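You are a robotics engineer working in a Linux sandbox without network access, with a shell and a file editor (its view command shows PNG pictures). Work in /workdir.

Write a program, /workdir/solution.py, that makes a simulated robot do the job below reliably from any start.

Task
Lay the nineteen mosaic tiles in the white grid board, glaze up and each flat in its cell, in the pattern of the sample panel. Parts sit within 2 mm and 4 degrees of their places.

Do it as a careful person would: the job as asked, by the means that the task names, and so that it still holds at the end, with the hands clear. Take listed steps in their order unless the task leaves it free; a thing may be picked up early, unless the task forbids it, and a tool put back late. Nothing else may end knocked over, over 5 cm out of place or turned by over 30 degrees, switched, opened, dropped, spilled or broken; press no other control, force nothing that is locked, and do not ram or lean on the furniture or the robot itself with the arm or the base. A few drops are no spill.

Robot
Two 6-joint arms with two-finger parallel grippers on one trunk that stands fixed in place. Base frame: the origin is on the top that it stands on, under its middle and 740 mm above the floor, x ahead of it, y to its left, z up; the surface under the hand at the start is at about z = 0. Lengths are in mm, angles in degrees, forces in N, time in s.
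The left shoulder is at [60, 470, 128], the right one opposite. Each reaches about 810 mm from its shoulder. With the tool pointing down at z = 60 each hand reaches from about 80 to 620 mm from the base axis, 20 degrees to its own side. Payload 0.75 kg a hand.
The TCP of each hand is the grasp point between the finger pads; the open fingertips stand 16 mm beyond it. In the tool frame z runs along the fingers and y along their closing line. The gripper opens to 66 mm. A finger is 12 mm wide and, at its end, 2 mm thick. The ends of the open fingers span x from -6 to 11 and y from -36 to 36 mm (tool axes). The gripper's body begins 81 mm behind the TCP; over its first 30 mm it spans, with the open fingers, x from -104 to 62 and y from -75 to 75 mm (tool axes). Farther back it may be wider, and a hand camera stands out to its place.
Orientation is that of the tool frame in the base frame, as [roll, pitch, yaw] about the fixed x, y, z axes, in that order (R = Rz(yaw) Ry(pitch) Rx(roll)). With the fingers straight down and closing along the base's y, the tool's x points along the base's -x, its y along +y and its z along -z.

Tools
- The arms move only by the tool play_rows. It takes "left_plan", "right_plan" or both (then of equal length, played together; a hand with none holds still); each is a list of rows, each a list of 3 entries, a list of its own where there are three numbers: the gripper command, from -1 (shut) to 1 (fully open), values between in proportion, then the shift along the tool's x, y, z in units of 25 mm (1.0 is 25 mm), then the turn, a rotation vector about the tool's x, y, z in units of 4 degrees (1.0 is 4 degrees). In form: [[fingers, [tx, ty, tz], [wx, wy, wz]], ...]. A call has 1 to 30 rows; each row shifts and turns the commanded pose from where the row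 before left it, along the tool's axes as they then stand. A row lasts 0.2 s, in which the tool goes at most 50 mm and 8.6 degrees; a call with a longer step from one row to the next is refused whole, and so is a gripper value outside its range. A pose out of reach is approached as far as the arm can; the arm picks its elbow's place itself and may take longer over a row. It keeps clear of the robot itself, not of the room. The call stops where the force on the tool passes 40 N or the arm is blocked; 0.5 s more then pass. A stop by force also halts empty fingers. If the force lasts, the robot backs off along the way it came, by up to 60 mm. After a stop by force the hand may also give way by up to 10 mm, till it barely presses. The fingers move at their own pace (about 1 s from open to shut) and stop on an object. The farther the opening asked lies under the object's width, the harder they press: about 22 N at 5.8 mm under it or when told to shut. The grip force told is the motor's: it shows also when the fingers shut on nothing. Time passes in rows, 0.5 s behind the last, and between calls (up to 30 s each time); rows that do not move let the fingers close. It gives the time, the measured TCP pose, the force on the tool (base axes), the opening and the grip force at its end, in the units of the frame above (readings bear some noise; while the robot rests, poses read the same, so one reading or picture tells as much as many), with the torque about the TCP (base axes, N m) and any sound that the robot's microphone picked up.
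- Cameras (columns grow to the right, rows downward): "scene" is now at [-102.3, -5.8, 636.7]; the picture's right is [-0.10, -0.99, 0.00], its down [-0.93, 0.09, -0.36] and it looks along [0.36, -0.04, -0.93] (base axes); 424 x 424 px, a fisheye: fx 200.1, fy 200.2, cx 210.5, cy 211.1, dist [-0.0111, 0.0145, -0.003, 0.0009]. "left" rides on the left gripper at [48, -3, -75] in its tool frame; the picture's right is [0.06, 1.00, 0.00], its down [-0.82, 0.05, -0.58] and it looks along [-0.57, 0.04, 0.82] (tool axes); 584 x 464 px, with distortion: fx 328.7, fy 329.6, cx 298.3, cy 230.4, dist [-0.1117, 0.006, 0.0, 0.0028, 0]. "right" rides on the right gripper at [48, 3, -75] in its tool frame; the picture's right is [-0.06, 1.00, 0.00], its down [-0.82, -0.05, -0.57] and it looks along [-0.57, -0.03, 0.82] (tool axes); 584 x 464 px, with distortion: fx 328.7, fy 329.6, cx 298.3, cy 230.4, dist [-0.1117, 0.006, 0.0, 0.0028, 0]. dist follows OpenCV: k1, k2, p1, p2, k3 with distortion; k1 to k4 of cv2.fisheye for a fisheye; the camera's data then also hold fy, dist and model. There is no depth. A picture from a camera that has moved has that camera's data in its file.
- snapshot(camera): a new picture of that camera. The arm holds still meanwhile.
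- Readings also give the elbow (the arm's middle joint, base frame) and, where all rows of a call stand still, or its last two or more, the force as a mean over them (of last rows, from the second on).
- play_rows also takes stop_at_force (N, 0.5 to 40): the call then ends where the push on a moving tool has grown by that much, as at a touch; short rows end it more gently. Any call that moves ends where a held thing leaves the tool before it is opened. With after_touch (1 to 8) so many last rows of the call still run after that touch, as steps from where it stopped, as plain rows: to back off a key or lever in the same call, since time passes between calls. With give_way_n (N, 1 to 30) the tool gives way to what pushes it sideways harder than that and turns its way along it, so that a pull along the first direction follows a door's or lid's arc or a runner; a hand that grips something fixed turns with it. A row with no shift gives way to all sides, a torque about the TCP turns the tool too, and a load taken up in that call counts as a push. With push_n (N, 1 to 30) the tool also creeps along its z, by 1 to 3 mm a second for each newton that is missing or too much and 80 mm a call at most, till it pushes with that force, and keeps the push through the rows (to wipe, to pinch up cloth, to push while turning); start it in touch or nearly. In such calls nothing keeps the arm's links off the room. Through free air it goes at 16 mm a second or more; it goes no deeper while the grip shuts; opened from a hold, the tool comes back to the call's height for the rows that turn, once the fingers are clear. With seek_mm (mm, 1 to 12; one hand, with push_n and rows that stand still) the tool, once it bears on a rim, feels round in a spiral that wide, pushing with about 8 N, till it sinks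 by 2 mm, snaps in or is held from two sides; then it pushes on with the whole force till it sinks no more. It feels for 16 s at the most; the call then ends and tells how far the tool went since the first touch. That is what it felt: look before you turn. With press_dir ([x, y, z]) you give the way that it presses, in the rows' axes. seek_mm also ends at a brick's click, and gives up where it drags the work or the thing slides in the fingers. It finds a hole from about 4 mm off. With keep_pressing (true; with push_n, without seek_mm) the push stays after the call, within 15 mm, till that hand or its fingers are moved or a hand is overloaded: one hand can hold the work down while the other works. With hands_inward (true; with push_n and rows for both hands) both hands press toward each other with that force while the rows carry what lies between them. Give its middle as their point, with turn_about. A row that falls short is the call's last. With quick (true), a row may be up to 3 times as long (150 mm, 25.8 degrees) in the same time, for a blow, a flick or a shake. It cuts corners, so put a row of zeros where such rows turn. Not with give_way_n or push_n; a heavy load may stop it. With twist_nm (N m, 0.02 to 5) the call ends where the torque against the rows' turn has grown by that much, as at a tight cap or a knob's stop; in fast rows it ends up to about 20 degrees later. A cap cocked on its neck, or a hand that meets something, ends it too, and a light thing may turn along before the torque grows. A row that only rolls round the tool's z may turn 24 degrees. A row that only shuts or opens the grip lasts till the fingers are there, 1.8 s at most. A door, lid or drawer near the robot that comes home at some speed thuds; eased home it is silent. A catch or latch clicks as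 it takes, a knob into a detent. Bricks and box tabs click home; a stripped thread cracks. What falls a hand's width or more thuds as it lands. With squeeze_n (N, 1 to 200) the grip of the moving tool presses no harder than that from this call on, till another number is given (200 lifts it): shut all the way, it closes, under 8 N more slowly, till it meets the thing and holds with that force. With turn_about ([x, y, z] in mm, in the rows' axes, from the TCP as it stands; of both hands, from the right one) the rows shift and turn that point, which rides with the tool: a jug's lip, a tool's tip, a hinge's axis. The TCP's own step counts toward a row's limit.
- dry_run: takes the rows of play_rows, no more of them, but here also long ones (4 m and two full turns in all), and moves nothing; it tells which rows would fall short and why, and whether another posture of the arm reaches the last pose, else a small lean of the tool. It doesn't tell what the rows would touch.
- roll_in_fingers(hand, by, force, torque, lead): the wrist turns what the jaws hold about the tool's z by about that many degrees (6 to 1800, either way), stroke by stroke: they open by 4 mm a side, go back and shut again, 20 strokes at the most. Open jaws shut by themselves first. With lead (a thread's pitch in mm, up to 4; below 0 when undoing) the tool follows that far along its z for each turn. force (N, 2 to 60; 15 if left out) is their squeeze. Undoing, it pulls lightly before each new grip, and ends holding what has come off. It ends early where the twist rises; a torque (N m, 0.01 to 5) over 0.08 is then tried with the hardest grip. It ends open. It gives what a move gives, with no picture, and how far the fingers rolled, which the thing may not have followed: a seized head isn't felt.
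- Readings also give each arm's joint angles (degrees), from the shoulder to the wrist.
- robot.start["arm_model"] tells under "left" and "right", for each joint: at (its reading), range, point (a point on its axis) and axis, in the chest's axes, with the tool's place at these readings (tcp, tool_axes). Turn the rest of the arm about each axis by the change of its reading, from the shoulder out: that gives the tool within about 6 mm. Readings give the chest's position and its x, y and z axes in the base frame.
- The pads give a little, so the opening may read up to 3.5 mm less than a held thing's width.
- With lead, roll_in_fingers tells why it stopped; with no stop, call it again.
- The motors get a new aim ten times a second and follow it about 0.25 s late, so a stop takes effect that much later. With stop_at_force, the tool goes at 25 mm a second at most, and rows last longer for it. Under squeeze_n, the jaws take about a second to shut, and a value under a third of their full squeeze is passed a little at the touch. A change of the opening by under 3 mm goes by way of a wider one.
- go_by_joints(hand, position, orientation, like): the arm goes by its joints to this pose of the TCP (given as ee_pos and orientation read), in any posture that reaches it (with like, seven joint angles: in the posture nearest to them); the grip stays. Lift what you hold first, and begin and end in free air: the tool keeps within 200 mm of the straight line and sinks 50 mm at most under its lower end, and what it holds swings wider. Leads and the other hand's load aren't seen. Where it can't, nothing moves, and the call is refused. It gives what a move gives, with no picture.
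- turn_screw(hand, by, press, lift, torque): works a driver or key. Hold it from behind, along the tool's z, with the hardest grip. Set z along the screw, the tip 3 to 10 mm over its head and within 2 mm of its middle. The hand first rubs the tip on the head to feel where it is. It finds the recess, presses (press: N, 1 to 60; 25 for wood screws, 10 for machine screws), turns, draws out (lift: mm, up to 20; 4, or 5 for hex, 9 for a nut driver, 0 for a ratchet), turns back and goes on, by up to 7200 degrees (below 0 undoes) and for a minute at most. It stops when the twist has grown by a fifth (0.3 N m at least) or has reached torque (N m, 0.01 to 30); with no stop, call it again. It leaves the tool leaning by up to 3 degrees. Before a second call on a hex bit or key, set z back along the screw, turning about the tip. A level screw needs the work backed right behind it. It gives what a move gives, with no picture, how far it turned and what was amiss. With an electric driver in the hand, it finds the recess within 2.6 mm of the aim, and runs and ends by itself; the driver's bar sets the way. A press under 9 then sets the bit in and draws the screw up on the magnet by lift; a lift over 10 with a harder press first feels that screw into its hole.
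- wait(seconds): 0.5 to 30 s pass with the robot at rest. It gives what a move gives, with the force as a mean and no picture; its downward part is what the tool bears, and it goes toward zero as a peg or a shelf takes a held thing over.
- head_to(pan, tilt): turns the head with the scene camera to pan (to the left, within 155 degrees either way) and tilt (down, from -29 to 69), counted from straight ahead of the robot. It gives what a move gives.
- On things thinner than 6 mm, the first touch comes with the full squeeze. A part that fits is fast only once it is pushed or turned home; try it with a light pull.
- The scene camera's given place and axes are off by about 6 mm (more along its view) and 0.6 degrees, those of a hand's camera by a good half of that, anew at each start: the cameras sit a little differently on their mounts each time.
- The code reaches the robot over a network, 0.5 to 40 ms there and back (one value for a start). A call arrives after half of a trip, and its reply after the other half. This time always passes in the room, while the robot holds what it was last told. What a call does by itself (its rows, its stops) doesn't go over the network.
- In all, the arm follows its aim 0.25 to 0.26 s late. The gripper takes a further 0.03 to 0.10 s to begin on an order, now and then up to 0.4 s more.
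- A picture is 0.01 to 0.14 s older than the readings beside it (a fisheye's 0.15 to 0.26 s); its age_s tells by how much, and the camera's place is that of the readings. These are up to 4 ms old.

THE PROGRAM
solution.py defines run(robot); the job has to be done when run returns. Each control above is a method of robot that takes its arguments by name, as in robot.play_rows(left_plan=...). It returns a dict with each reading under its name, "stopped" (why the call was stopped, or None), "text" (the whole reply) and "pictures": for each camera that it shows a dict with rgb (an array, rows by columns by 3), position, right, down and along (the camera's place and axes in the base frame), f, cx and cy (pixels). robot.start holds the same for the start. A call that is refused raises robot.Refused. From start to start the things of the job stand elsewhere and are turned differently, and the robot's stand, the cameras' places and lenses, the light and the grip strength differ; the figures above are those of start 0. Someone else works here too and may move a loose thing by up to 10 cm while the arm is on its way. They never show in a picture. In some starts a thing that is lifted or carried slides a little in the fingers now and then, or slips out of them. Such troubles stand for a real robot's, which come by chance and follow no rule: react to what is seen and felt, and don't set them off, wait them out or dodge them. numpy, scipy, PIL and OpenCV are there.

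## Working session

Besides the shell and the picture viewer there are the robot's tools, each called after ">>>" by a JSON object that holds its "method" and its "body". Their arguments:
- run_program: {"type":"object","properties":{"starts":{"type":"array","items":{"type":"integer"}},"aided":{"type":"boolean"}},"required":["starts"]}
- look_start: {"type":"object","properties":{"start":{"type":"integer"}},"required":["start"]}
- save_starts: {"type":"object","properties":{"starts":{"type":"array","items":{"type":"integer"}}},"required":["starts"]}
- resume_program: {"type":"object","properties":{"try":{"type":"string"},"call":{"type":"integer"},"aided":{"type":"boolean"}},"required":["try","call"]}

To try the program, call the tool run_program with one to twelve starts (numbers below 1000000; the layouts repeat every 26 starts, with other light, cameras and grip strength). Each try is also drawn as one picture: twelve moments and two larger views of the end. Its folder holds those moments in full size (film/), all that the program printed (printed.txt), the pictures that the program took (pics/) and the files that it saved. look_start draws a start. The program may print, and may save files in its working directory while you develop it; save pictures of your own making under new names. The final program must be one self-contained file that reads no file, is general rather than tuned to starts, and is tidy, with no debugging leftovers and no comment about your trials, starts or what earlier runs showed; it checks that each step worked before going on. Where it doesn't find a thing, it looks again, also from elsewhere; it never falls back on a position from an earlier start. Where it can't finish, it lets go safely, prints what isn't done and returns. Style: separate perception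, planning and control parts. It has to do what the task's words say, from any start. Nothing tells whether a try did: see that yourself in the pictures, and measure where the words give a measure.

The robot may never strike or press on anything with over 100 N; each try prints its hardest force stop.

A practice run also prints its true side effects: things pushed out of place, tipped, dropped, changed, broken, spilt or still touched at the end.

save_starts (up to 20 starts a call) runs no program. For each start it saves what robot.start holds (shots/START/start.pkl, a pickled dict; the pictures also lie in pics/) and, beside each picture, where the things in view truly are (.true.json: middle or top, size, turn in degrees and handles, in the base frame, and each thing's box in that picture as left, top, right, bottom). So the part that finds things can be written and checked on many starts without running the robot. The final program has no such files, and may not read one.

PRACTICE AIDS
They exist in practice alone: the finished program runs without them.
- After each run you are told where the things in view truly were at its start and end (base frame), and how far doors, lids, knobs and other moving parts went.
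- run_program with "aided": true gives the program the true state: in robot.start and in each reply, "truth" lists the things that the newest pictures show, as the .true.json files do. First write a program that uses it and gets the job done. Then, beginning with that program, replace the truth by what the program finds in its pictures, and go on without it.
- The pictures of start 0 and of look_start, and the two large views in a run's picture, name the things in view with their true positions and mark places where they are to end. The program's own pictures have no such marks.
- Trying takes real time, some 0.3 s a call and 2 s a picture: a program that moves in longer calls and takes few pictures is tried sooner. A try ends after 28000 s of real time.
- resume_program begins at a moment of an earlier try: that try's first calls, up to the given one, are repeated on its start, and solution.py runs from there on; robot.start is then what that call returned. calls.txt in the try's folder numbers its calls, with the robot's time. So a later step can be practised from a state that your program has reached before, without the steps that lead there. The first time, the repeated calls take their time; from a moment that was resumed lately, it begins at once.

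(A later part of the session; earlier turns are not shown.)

View /workdir/v/a.png

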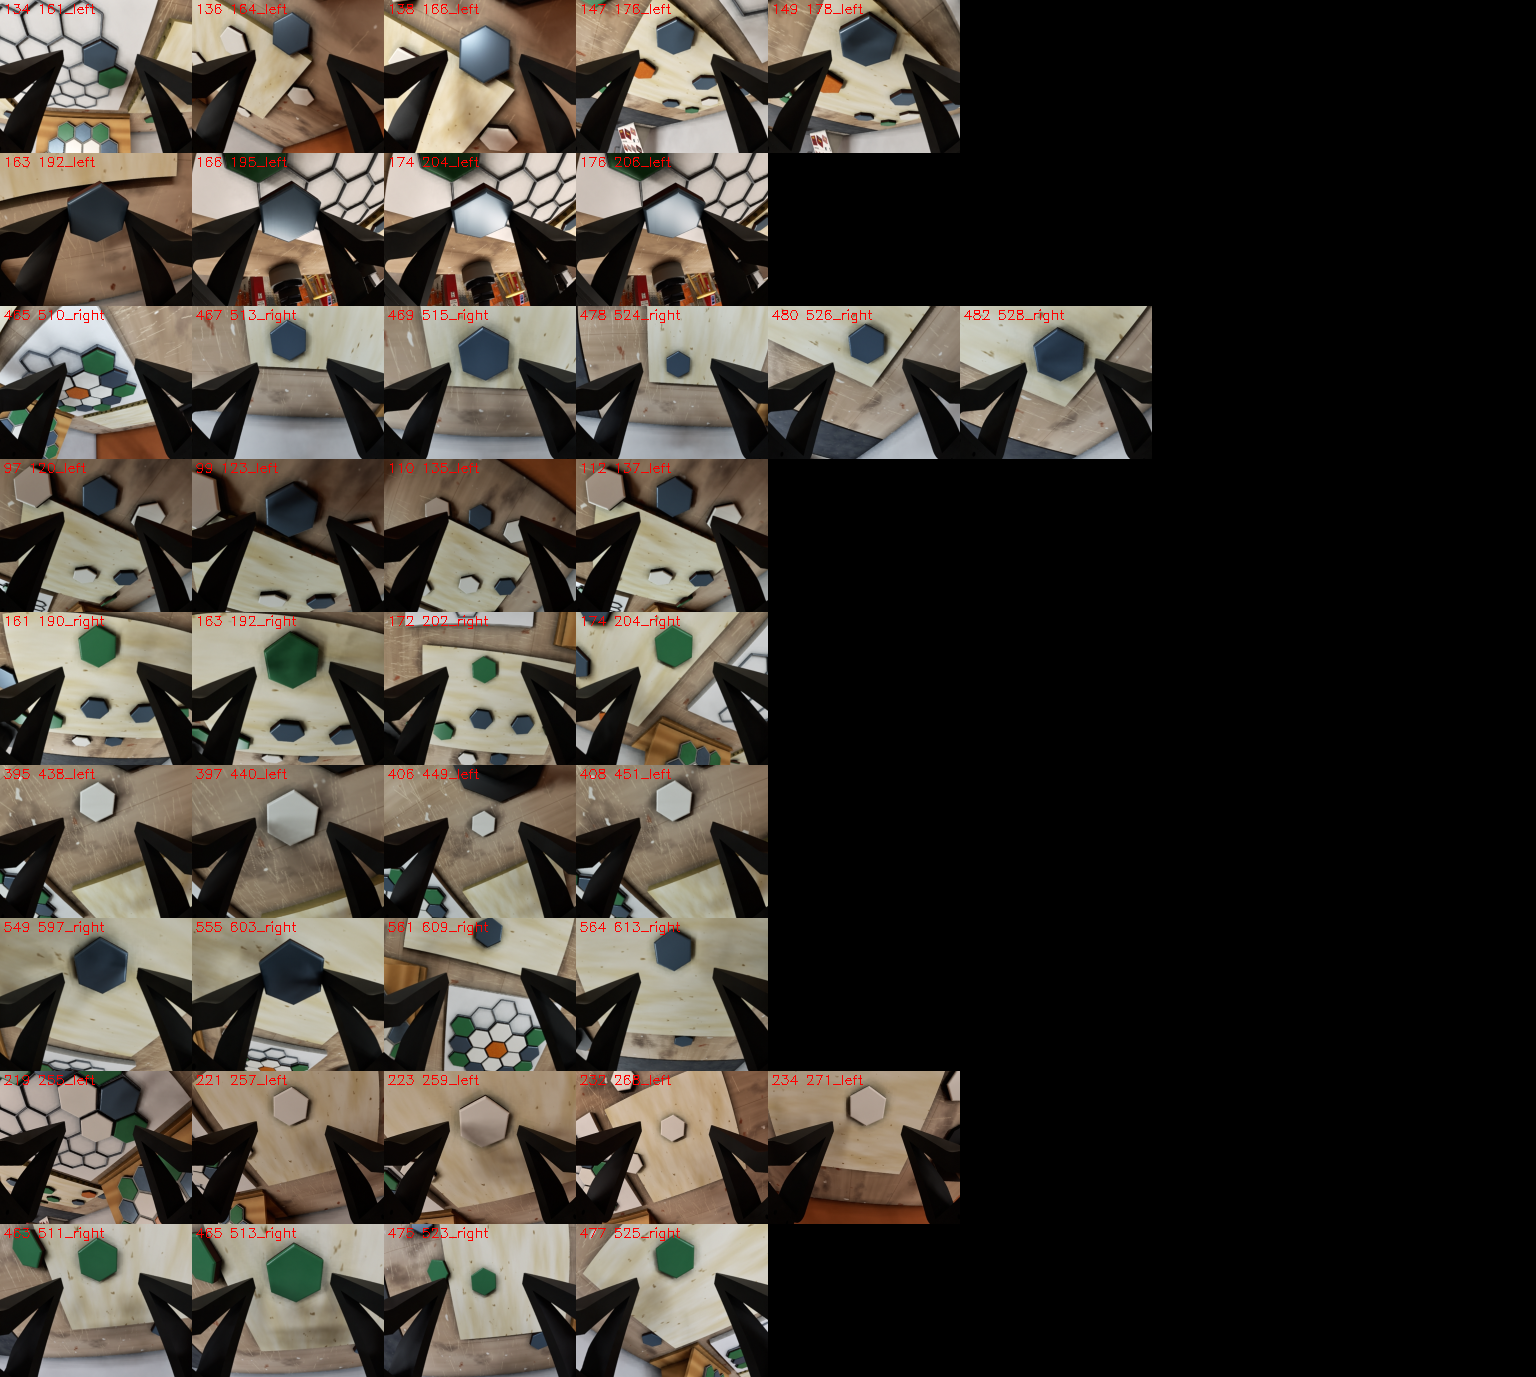

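```bash
cd /workdir && sed -n 1000,1330p solution.py
```

```text
def hexagon_distance(points, frame):
    return (apply(inverse(frame), points) @ FLATS.T).max(1) - TILE_RADIUS


def at_height(tool, height):
    return shift(z=height - apply(tool, FINGERTIP)[2]) @ tool


def lifted(tool):
    return at_height(tool, max(CARRY_HEIGHT, apply(tool, FINGERTIP)[2]))


@dataclass(frozen=True)
class Grip:
    """How the fingers take a tile: across which flat sides, how pitched, off-centre, askew and deep."""
    flat: int
    pitch: float
    slide: float = 0.0            # toward the camera
    twist: float = 0.0
    depth: float = GRIP_DEPTH

    @cached_property
    def tool(self):
        """The tool's pose in the tile's frame."""
        depth = min(self.depth, TILE_THICKNESS - 1 - FINGERTIP_WIDTH / 2 * abs(np.sin(self.pitch)))
        tips = tool_down((self.slide, 0, -depth), self.twist, self.pitch)
        return turn(2, (self.flat * 60 - 90) * DEG) @ tips @ pose(-FINGERTIP)

    @property
    def held(self):
        """The tile's pose in the tool's frame, once the fingers have squared it up."""
        return inverse(replace(self, twist=0.0).tool)

    @property
    def excess(self):
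        """By how much the grip is too steep for the camera to guide a tile into a cell."""
        return self.pitch - np.clip(self.pitch, PITCHES.min(), PITCHES.max())

    @property
    def set_down(self):
        """A pose, in the tool's frame, to bring onto a surface; from a steep grip the tile lands edge first."""
        return replace(self, pitch=self.pitch - self.excess).held @ shift(z=-30 * abs(np.sin(self.excess)))

    def clutter(self, tile, margin):
        """How many points of what lies beside a tile are in the way of the fingers."""
        x, y, z = (apply(inverse(self.tool), tile.clutter) - FINGERTIP).T
        reach = FINGERTIP_WIDTH / 2 + margin
        return np.sum((z < 1) & (x < reach - z * FINGER_BACK[0]) & (x > -reach - z * FINGER_PALM[0])
                      & (abs(y) < NARROW_OPENING / 2 + 1.5 + margin - z * FINGER_BACK[1]))


PLAIN_GRIPS = [Grip(*style) for style in itertools.product(range(6), PITCHES)]
TURNING_GRIPS = [Grip(*style) for style in itertools.product(range(6), np.array([35, 40, 45]) * DEG)]
ODD_GRIPS = [Grip(*style) for style in itertools.product(
    range(6), np.r_[PITCHES, STEEP_PITCHES], (0, -6, 6), (0, -9 * DEG, 9 * DEG))]


@dataclass
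class Move:
    cost: float
    side: str
    tile: Tile
    grip: Grip
    cell: int = None              # None where the tile goes to a relay spot
    spot: np.ndarray = None       # where it goes, in the board's frame; None where it is turned over


class Planner:
    """Chooses grips, poses and paths that the arms reach and that keep them clear of the room."""

    def __init__(self, kinematics, panel, table):
        self.kinematics, self.panel, self.table = kinematics, panel, table
        shoulders = np.array([kin.shoulder for kin in kinematics.values()])
        self.fence = np.array([[-300, shoulders[:, 1].min() - 135], [panel[0, 3] + 95, shoulders[:, 1].max() + 135]])
        self.posts = np.array([(0, 0, z, 56) for z in range(0, 420, 35)]
                              + [(x, y, z, 74) for x, y, _ in shoulders for z in range(0, 180, 35)])
        self.rated = {}

    def shift_room(self, offset):
        self.panel, self.table = shift(*offset) @ self.panel, self.table + offset

    def widen(self, place):
        """Makes room for a hand round a thing, but not beyond the table, where a wall may stand."""
        room = np.clip(place[:2] + [[-112], [112]], self.table[0] + 8, self.table[1] - 8)
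        self.fence = np.array([np.minimum(self.fence[0], room[0]), np.maximum(self.fence[1], room[1])])

    def panel_distance(self, points):
        return box_distance(apply(inverse(self.panel), points), PANEL_BOX)

    def clearance(self, kin, q, tool):
        """The least room, beyond what they need, between the hand or elbow and what stands about."""
        balls, radii = apply(tool, HAND[:, :3]), HAND[:, 3]
        elbow, foot = kin.elbow(q)[:2], np.r_[kin.shoulder[:2], 18]
        return min((balls[:, 2] - radii)[:len(BODY)].min() - 28,
                   (np.linalg.norm(apply(tool, FOOT_BERTH[:, :3]) - foot, axis=1) - FOOT_BERTH[:, 3]).min(),
                   (np.minimum(balls[:, :2] - self.fence[0], self.fence[1] - balls[:, :2]).min(1) - radii).min(),
                   np.min([elbow - self.fence[0], self.fence[1] - elbow]) - 40,
                   (self.panel_distance(balls) - radii).min() - 6,
                   (cdist(balls, self.posts[:, :3]) - radii[:, None] - self.posts[:, 3]).min())

    def strain(self, side, *tools, slack=0.0):
        """How awkward the worst of these poses is; infinite if one is out of reach or collides.
        A slack of 1 uses up part of the margins, for poses that have turned out otherwise than planned."""
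        kin, worst = self.kinematics[side], 0.0
        for tool in tools:
            q = kin.joints(tool)
            leeway = kin.leeway(q)
            clearance = self.clearance(kin, q, tool) if leeway > -3.5 * DEG * slack else -np.inf
            if clearance < -5 * slack:
                return np.inf
            worst = max(worst, (max(32 - clearance, 0) / 14) ** 2 + max(1 - leeway / (14 * DEG), 0) ** 2 * 2)
        return worst

    def route(self, side, start, end, step=32):
        """Poses, one a row, that lead from start to end, drawing the hand in, out or up where needed; or None."""
        kin, best = self.kinematics[side], (-np.inf, None)
        height = min(max(apply(t, FINGERTIP)[2] for t in (start, end)), 150)
        inward = -np.sign(kin.shoulder[1]) * 20 * DEG
        for azimuth, level, radius in [(None, None, None),
                                       *itertools.product((None, inward), (height, 200), (520, 440, 360, 290))]:
            stops = [start, end]
            if radius:
                stops[1:1] = [at_height(kin.from_polar(azimuth or own, radius, 0, np.clip(yaw, -140 * DEG, 140 * DEG))
                                        @ turn(1, np.pi), level) for own, _, _, yaw in map(kin.polar, stops)]
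            poses = [tool for a, b in zip(stops, stops[1:]) for tool in kin.sweep(a, b, step)]
            joints = [kin.joints(tool) for tool in [start] + poses]
            room = [self.clearance(kin, q, tool) for q, tool in zip(joints, [start] + poses)]
            leeway = [kin.leeway(q) for q in joints]
            if min(leeway) < min(leeway[0], leeway[-1], 0) - 2 * DEG:
                continue
            spare = min(room) - min(room[0], room[-1], 20)
            if spare > -3:
                return poses
            if spare > best[0] and min(room) > -6:
                best = spare, poses
        return best[1]

    def viewpoint(self, side, target, distance, swing=0.0, unlike=None):
        """A tool pose from which the hand camera looks down at a target, or None. With unlike,
        the place of another camera, the two see the target from clearly different directions."""
        kin, best = self.kinematics[side], (np.inf, None)
        azimuth = np.arctan2(*(target - kin.shoulder)[1::-1])
        for yaw, pitch in itertools.product((0, 25, -25, 60, -60, 100, -100, 150, -150), (20, 10, 0, -10, -20)):
            tool = tool_down(target, azimuth + swing + yaw * DEG, pitch * DEG)
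            tool = tool @ shift(0.44 * distance - CAMERA[0], 0, -0.9 * distance - CAMERA[2])
            cost = abs(yaw) / 50 + (20 - pitch) / 12
            if unlike is not None:
                base = np.linalg.norm(parallax(apply(tool, CAMERA), target) - parallax(unlike, target))
                cost += 25 * max(0.62 - base, 0) if base > 0.4 else np.inf
            if cost < best[0] and apply(tool, FINGERTIP)[2] > CARRY_HEIGHT - 1:
                cost += self.strain(side, tool)
                best = (cost, tool) if cost < best[0] else best
        return best[1]

    def calibration_poses(self, side, board, count=6):
        """Varied poses from which a hand's camera sees the board; the first has the widest view."""
        kin = self.kinematics[side]
        toward = unit((kin.shoulder - board[:3, 3]) * [1, 1, 0])
        first = self.viewpoint(side, board[:3, 3] + 40 * toward, 300)
        options = []
        for out, across, yaw, pitch, distance in itertools.product(
                (-20, 40, 80), (-60, 60), (-140, -70, 0, 70, 140), (-15, 0, 22), (190, 270)):
            target = board[:3, 3] + out * toward + across * np.cross(UP, toward)
            tool = tool_down(target, np.arctan2(-toward[1], -toward[0]) + yaw * DEG, pitch * DEG)
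            tool = tool @ shift(0.5 * distance - CAMERA[0], 0, -0.866 * distance - CAMERA[2])
            if apply(tool, FINGERTIP)[2] > CARRY_HEIGHT + 15 and self.strain(side, tool) < 0.3:
                options.append(tool)
        chosen = [] if first is None else [first]
        weights = np.array([3, 2, 2, 2, 2, 0.6])
        while options and len(chosen) < count:
            gaps = [min((np.linalg.norm((kin.joints(a) - kin.joints(b)) * weights) for b in chosen), default=0)
                    for a in options]
            chosen.append(options.pop(int(np.argmax(gaps))))
        return chosen[:1] + sorted(chosen[1:], key=lambda tool: kin.joints(tool)[5])

    def pick_cost(self, side, tile, grip, others, slack=0.0):
        tool = tile.frame @ grip.tool
        cost = self.strain(side, tool, tool @ shift(z=-LOOK_BACK), lifted(tool), slack=slack)
        if np.isinf(cost):
            return cost
        tips = apply(tool, [FINGERTIP + [x, y, 0] for x in (-6, 6) for y in (-38, -30, 30, 38)])
        blocked = any(hexagon_distance(tips, other).min() < 2 and other[2, 3] > tips[:, 2].min() - 2
                      for other in tile.neighbours(others))
        failures = sum((abs(failed[:3, 1] @ tool[:3, 1]) > 0.9) + (np.trace(failed[:3, :3].T @ tool[:3, :3]) > 2.98)
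                       for failed in tile.setbacks)
        oddness = abs(grip.slide) / 8 + 8 * abs(grip.twist) + 30 * max(-grip.excess, 0)
        crowding = min(grip.clutter(tile, margin=3.5), 6) / 3 + 5 * np.sqrt(grip.clutter(tile, margin=1.0))
        return (cost + 12 * blocked + crowding + 4 * failures + oddness
                + 2 * abs(tool[2, 1]) + (tilt_of(tool) / (25 * DEG)) ** 2)

    def grips(self, tile, others):
        """The best grip on a tile, with its cost, for each side and pitch. Steep, off-centre
        and askew grips are weighed only where no plain one is good."""
        key = (tile.frame.tobytes(), tile.clutter.tobytes(), len(tile.setbacks), len(tile.neighbours(others)),
               (self.fence // 5).tobytes())
        if key not in self.rated:
            best = self.rated[key] = {}
            sides = [side for side in SIDES if np.linalg.norm(tile.place - self.kinematics[side].shoulder) < 810]
            for choice, slack, enough in ((PLAIN_GRIPS, 0, 6), (ODD_GRIPS, 0, 25), (ODD_GRIPS, 0.9, 0)):
                for side, grip in itertools.product(sides, choice):
                    cost = self.pick_cost(side, tile, grip, others, slack)
                    if cost < best.get((side, grip.pitch), [np.inf])[0]:
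                        best[side, grip.pitch] = cost, grip
                if any(cost < enough for cost, _ in best.values()):
                    break
        return self.rated[key]

    def best_drop(self, side, board, spot, held, others, slack=0.0):
        """Cost and turn of the best way to lay a held tile on a spot of the board: with
        few tiles beside the fingers, and with the camera over the board."""
        options = []
        for k in range(6):
            tool = board @ spot @ turn(2, k * 60 * DEG) @ inverse(held)
            cost = self.strain(side, tool, lifted(tool), slack=slack)
            if cost < np.inf:
                beside = apply(tool, [FINGERTIP + [0, y, 0] for y in (-42, 42)])
                neighbours = sum(np.linalg.norm(beside[:, :2] - other[:2, 3], axis=1).min() < 32 for other in others)
                outside = np.linalg.norm(apply(tool, FINGERTIP + [50, 0, 0])[:2] - board[:2, 3]) > 130
                cost += 0.6 * neighbours + 0.7 * outside + abs(self.kinematics[side].joints(tool)[5]) / 8
            options.append((cost, k * 60 * DEG))
        return min(options)

    def ways(self, tiles, board, spot, others, cell=None):
        """The moves that bring one of the tiles straight to a spot, which may be a cell's seat."""
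        drops = {}
        for tile in tiles:
            for (side, pitch), (cost, grip) in self.grips(tile, others).items():
                if cell is not None and grip.excess:
                    continue
                if (side, pitch) not in drops:
                    drops[side, pitch] = (self.best_drop(side, board, spot, Grip(0, pitch).set_down, others)[0]
                                          + (cell is not None) * (pitch / ((14 if pitch < 0 else 18) * DEG)) ** 2)
                cost += drops[side, pitch] + 2 * len(tile.setbacks) - tile.place[1] / 400
                if cost < np.inf:
                    yield Move(cost, side, tile, grip, cell, spot)

    def free_spots(self, board, others):
        return [spot for spot in RELAY_SPOTS
                if all(np.linalg.norm((board @ spot)[:2, 3] - other[:2, 3]) > 62 for other in others)]

    def set_down(self, side, board, spots, grip, others):
        """The best of these relay spots for a held tile, and the tool's pose there; or None."""
        drops = [(*self.best_drop(side, board, spot, grip.set_down, others, 1), spot) for spot in spots]
        cost, twist, spot = min(drops, key=lambda drop: drop[0], default=(np.inf, 0, None))
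        return (spot, board @ spot @ turn(2, twist) @ inverse(grip.set_down)) if cost < np.inf else None

    def turnings(self, tiles, others):
        """The moves that take one of the tiles with a grip steep enough to turn it over."""
        moves = (Move(self.pick_cost(side, tile, grip, others) - grip.pitch / (5 * DEG) + 7, side, tile, grip)
                 for tile, side, grip in itertools.product(tiles, SIDES, TURNING_GRIPS))
        return [move for move in moves if move.cost < np.inf]

    def tipping_pose(self, side, board, grip, others):
        """A tool pose that holds a tile past the upright, just over a free part of the table; or None."""
        shoulder, best = self.kinematics[side].shoulder, (np.inf, None)
        for spot in TABLE_SPOTS[self.panel_distance(TABLE_SPOTS) > 90]:
            room = min([(abs(apply(inverse(board), spot)[:2]) - BOARD_HALF).max(), 100]
                       + [np.linalg.norm(other[:2, 3] - spot[:2]) - TILE_RADIUS for other in others])
            if room > 50 and 240 < np.linalg.norm((spot - shoulder)[:2]) < 460 and abs(spot[1]) < abs(shoulder[1]):
                for yaw in np.arange(0, 360, 20) * DEG:
                    tool = at_height(tool_down(spot, yaw, grip.pitch - OVERTURN), CARRY_HEIGHT)
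                    cost = self.strain(side, tool, shift(z=30) @ tool) - room / 20
                    best = (cost, tool) if cost < best[0] else best
        return best[1]

    def touch_pose(self, side, place, yaw):
        """A tool pose that has the fingertips at a place, as upright and as near a yaw as may be; or None."""
        tools = [tool_down(place, yaw + k * 30 * DEG, pitch) @ pose(-FINGERTIP)
                 for k in (0, 1, -1, 2, -2, 3, -3, 4, -4) for pitch in PITCHES[:5]]
        costs = [self.strain(side, tool, shift(z=40) @ tool) + tilt_of(tool) for tool in tools]
        return tools[np.argmin(costs)] if min(costs) < np.inf else None

    def with_relays(self, direct, candidates, board, others):
        """The moves that direct(candidates) gives, and where none is good, those that bring one of
        the candidates to a corner of the board from which it is picked up anew."""
        moves = list(direct(candidates))
        if candidates and min((move.cost for move in moves), default=np.inf) > RELAY_COST:
            for spot in self.free_spots(board, others):
                onward = min((move.cost for move in direct([Tile(board @ spot, candidates[0].colour, 0)])), default=np.inf)
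                if onward < np.inf:
                    moves += [replace(move, cost=move.cost + onward + RELAY_COST)
                              for move in self.ways(candidates, board, spot, others)]
        return moves

    def next_move(self, board, wanted, tiles, laid):
        """The next move: tiles that lie astray on the cells go first, then the board is filled from
        left to right, then tiles that lie face down are turned. wanted maps empty cells to colours."""
        others = [tile.frame for tile in tiles] + [board @ seat(cell) for cell in laid]
        order = sorted(wanted, key=lambda cell: -(board @ seat(cell))[1, 3])
        strays = [tile for tile in tiles if any(tile.covers(board, cell) for cell in range(len(CELLS)))]

        def choices():
            for group in [[tile] for tile in sorted(strays, key=lambda tile: -tile.place[2])] + [tiles]:
                for cell in order:
                    covering = [tile for tile in tiles if tile.covers(board, cell)]
                    fitting = [tile for tile in group if tile.colour == wanted[cell] and covering in ([], [tile])]
                    yield self.with_relays(lambda some: self.ways(some, board, seat(cell), others, cell), fitting, board, others)
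                if group is not tiles:
                    yield [move for spot in self.free_spots(board, others) for move in self.ways(group, board, spot, others)]
            face_down = [tile for tile in tiles if tile.colour == CLAY]
            yield self.with_relays(lambda some: self.turnings(some, others), face_down, board, others)

        return next((min(moves, key=lambda move: move.cost) for moves in choices() if moves), None)


# ======================================================================
# Control
# ======================================================================

class Setback(Exception):
    """A step didn't work; the job goes on from a fresh look."""


class Arm:
    """One arm with its gripper and camera. Poses are true ones: the calibrated errors of the
    readings, the arm's sag and the friction of its joints are made up for here."""

    FULL_OPENING = 66.0
    JITTER = np.array([0.14, 0.3, 0.28, 0.13, 0.22, 0.16]) * DEG    # by which a joint misses a small step
    JOINT_SETS = [list(s) for n in range(1, 7) for s in itertools.combinations(range(6), n)]

    def __init__(self, robot, side):
        self.robot, self.side = robot, side
        shoulder = np.add(robot.start["arm_model"][side]["point"][1], robot.start["chest position"])
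        self.kin = Kinematics(np.round(shoulder))
        self.take(robot.start)
        self.given_mount = inverse(self.reading) @ View(robot.start["pictures"][side]).camera
        self.mount = self.given_mount
        self.errors = np.zeros(9)
```

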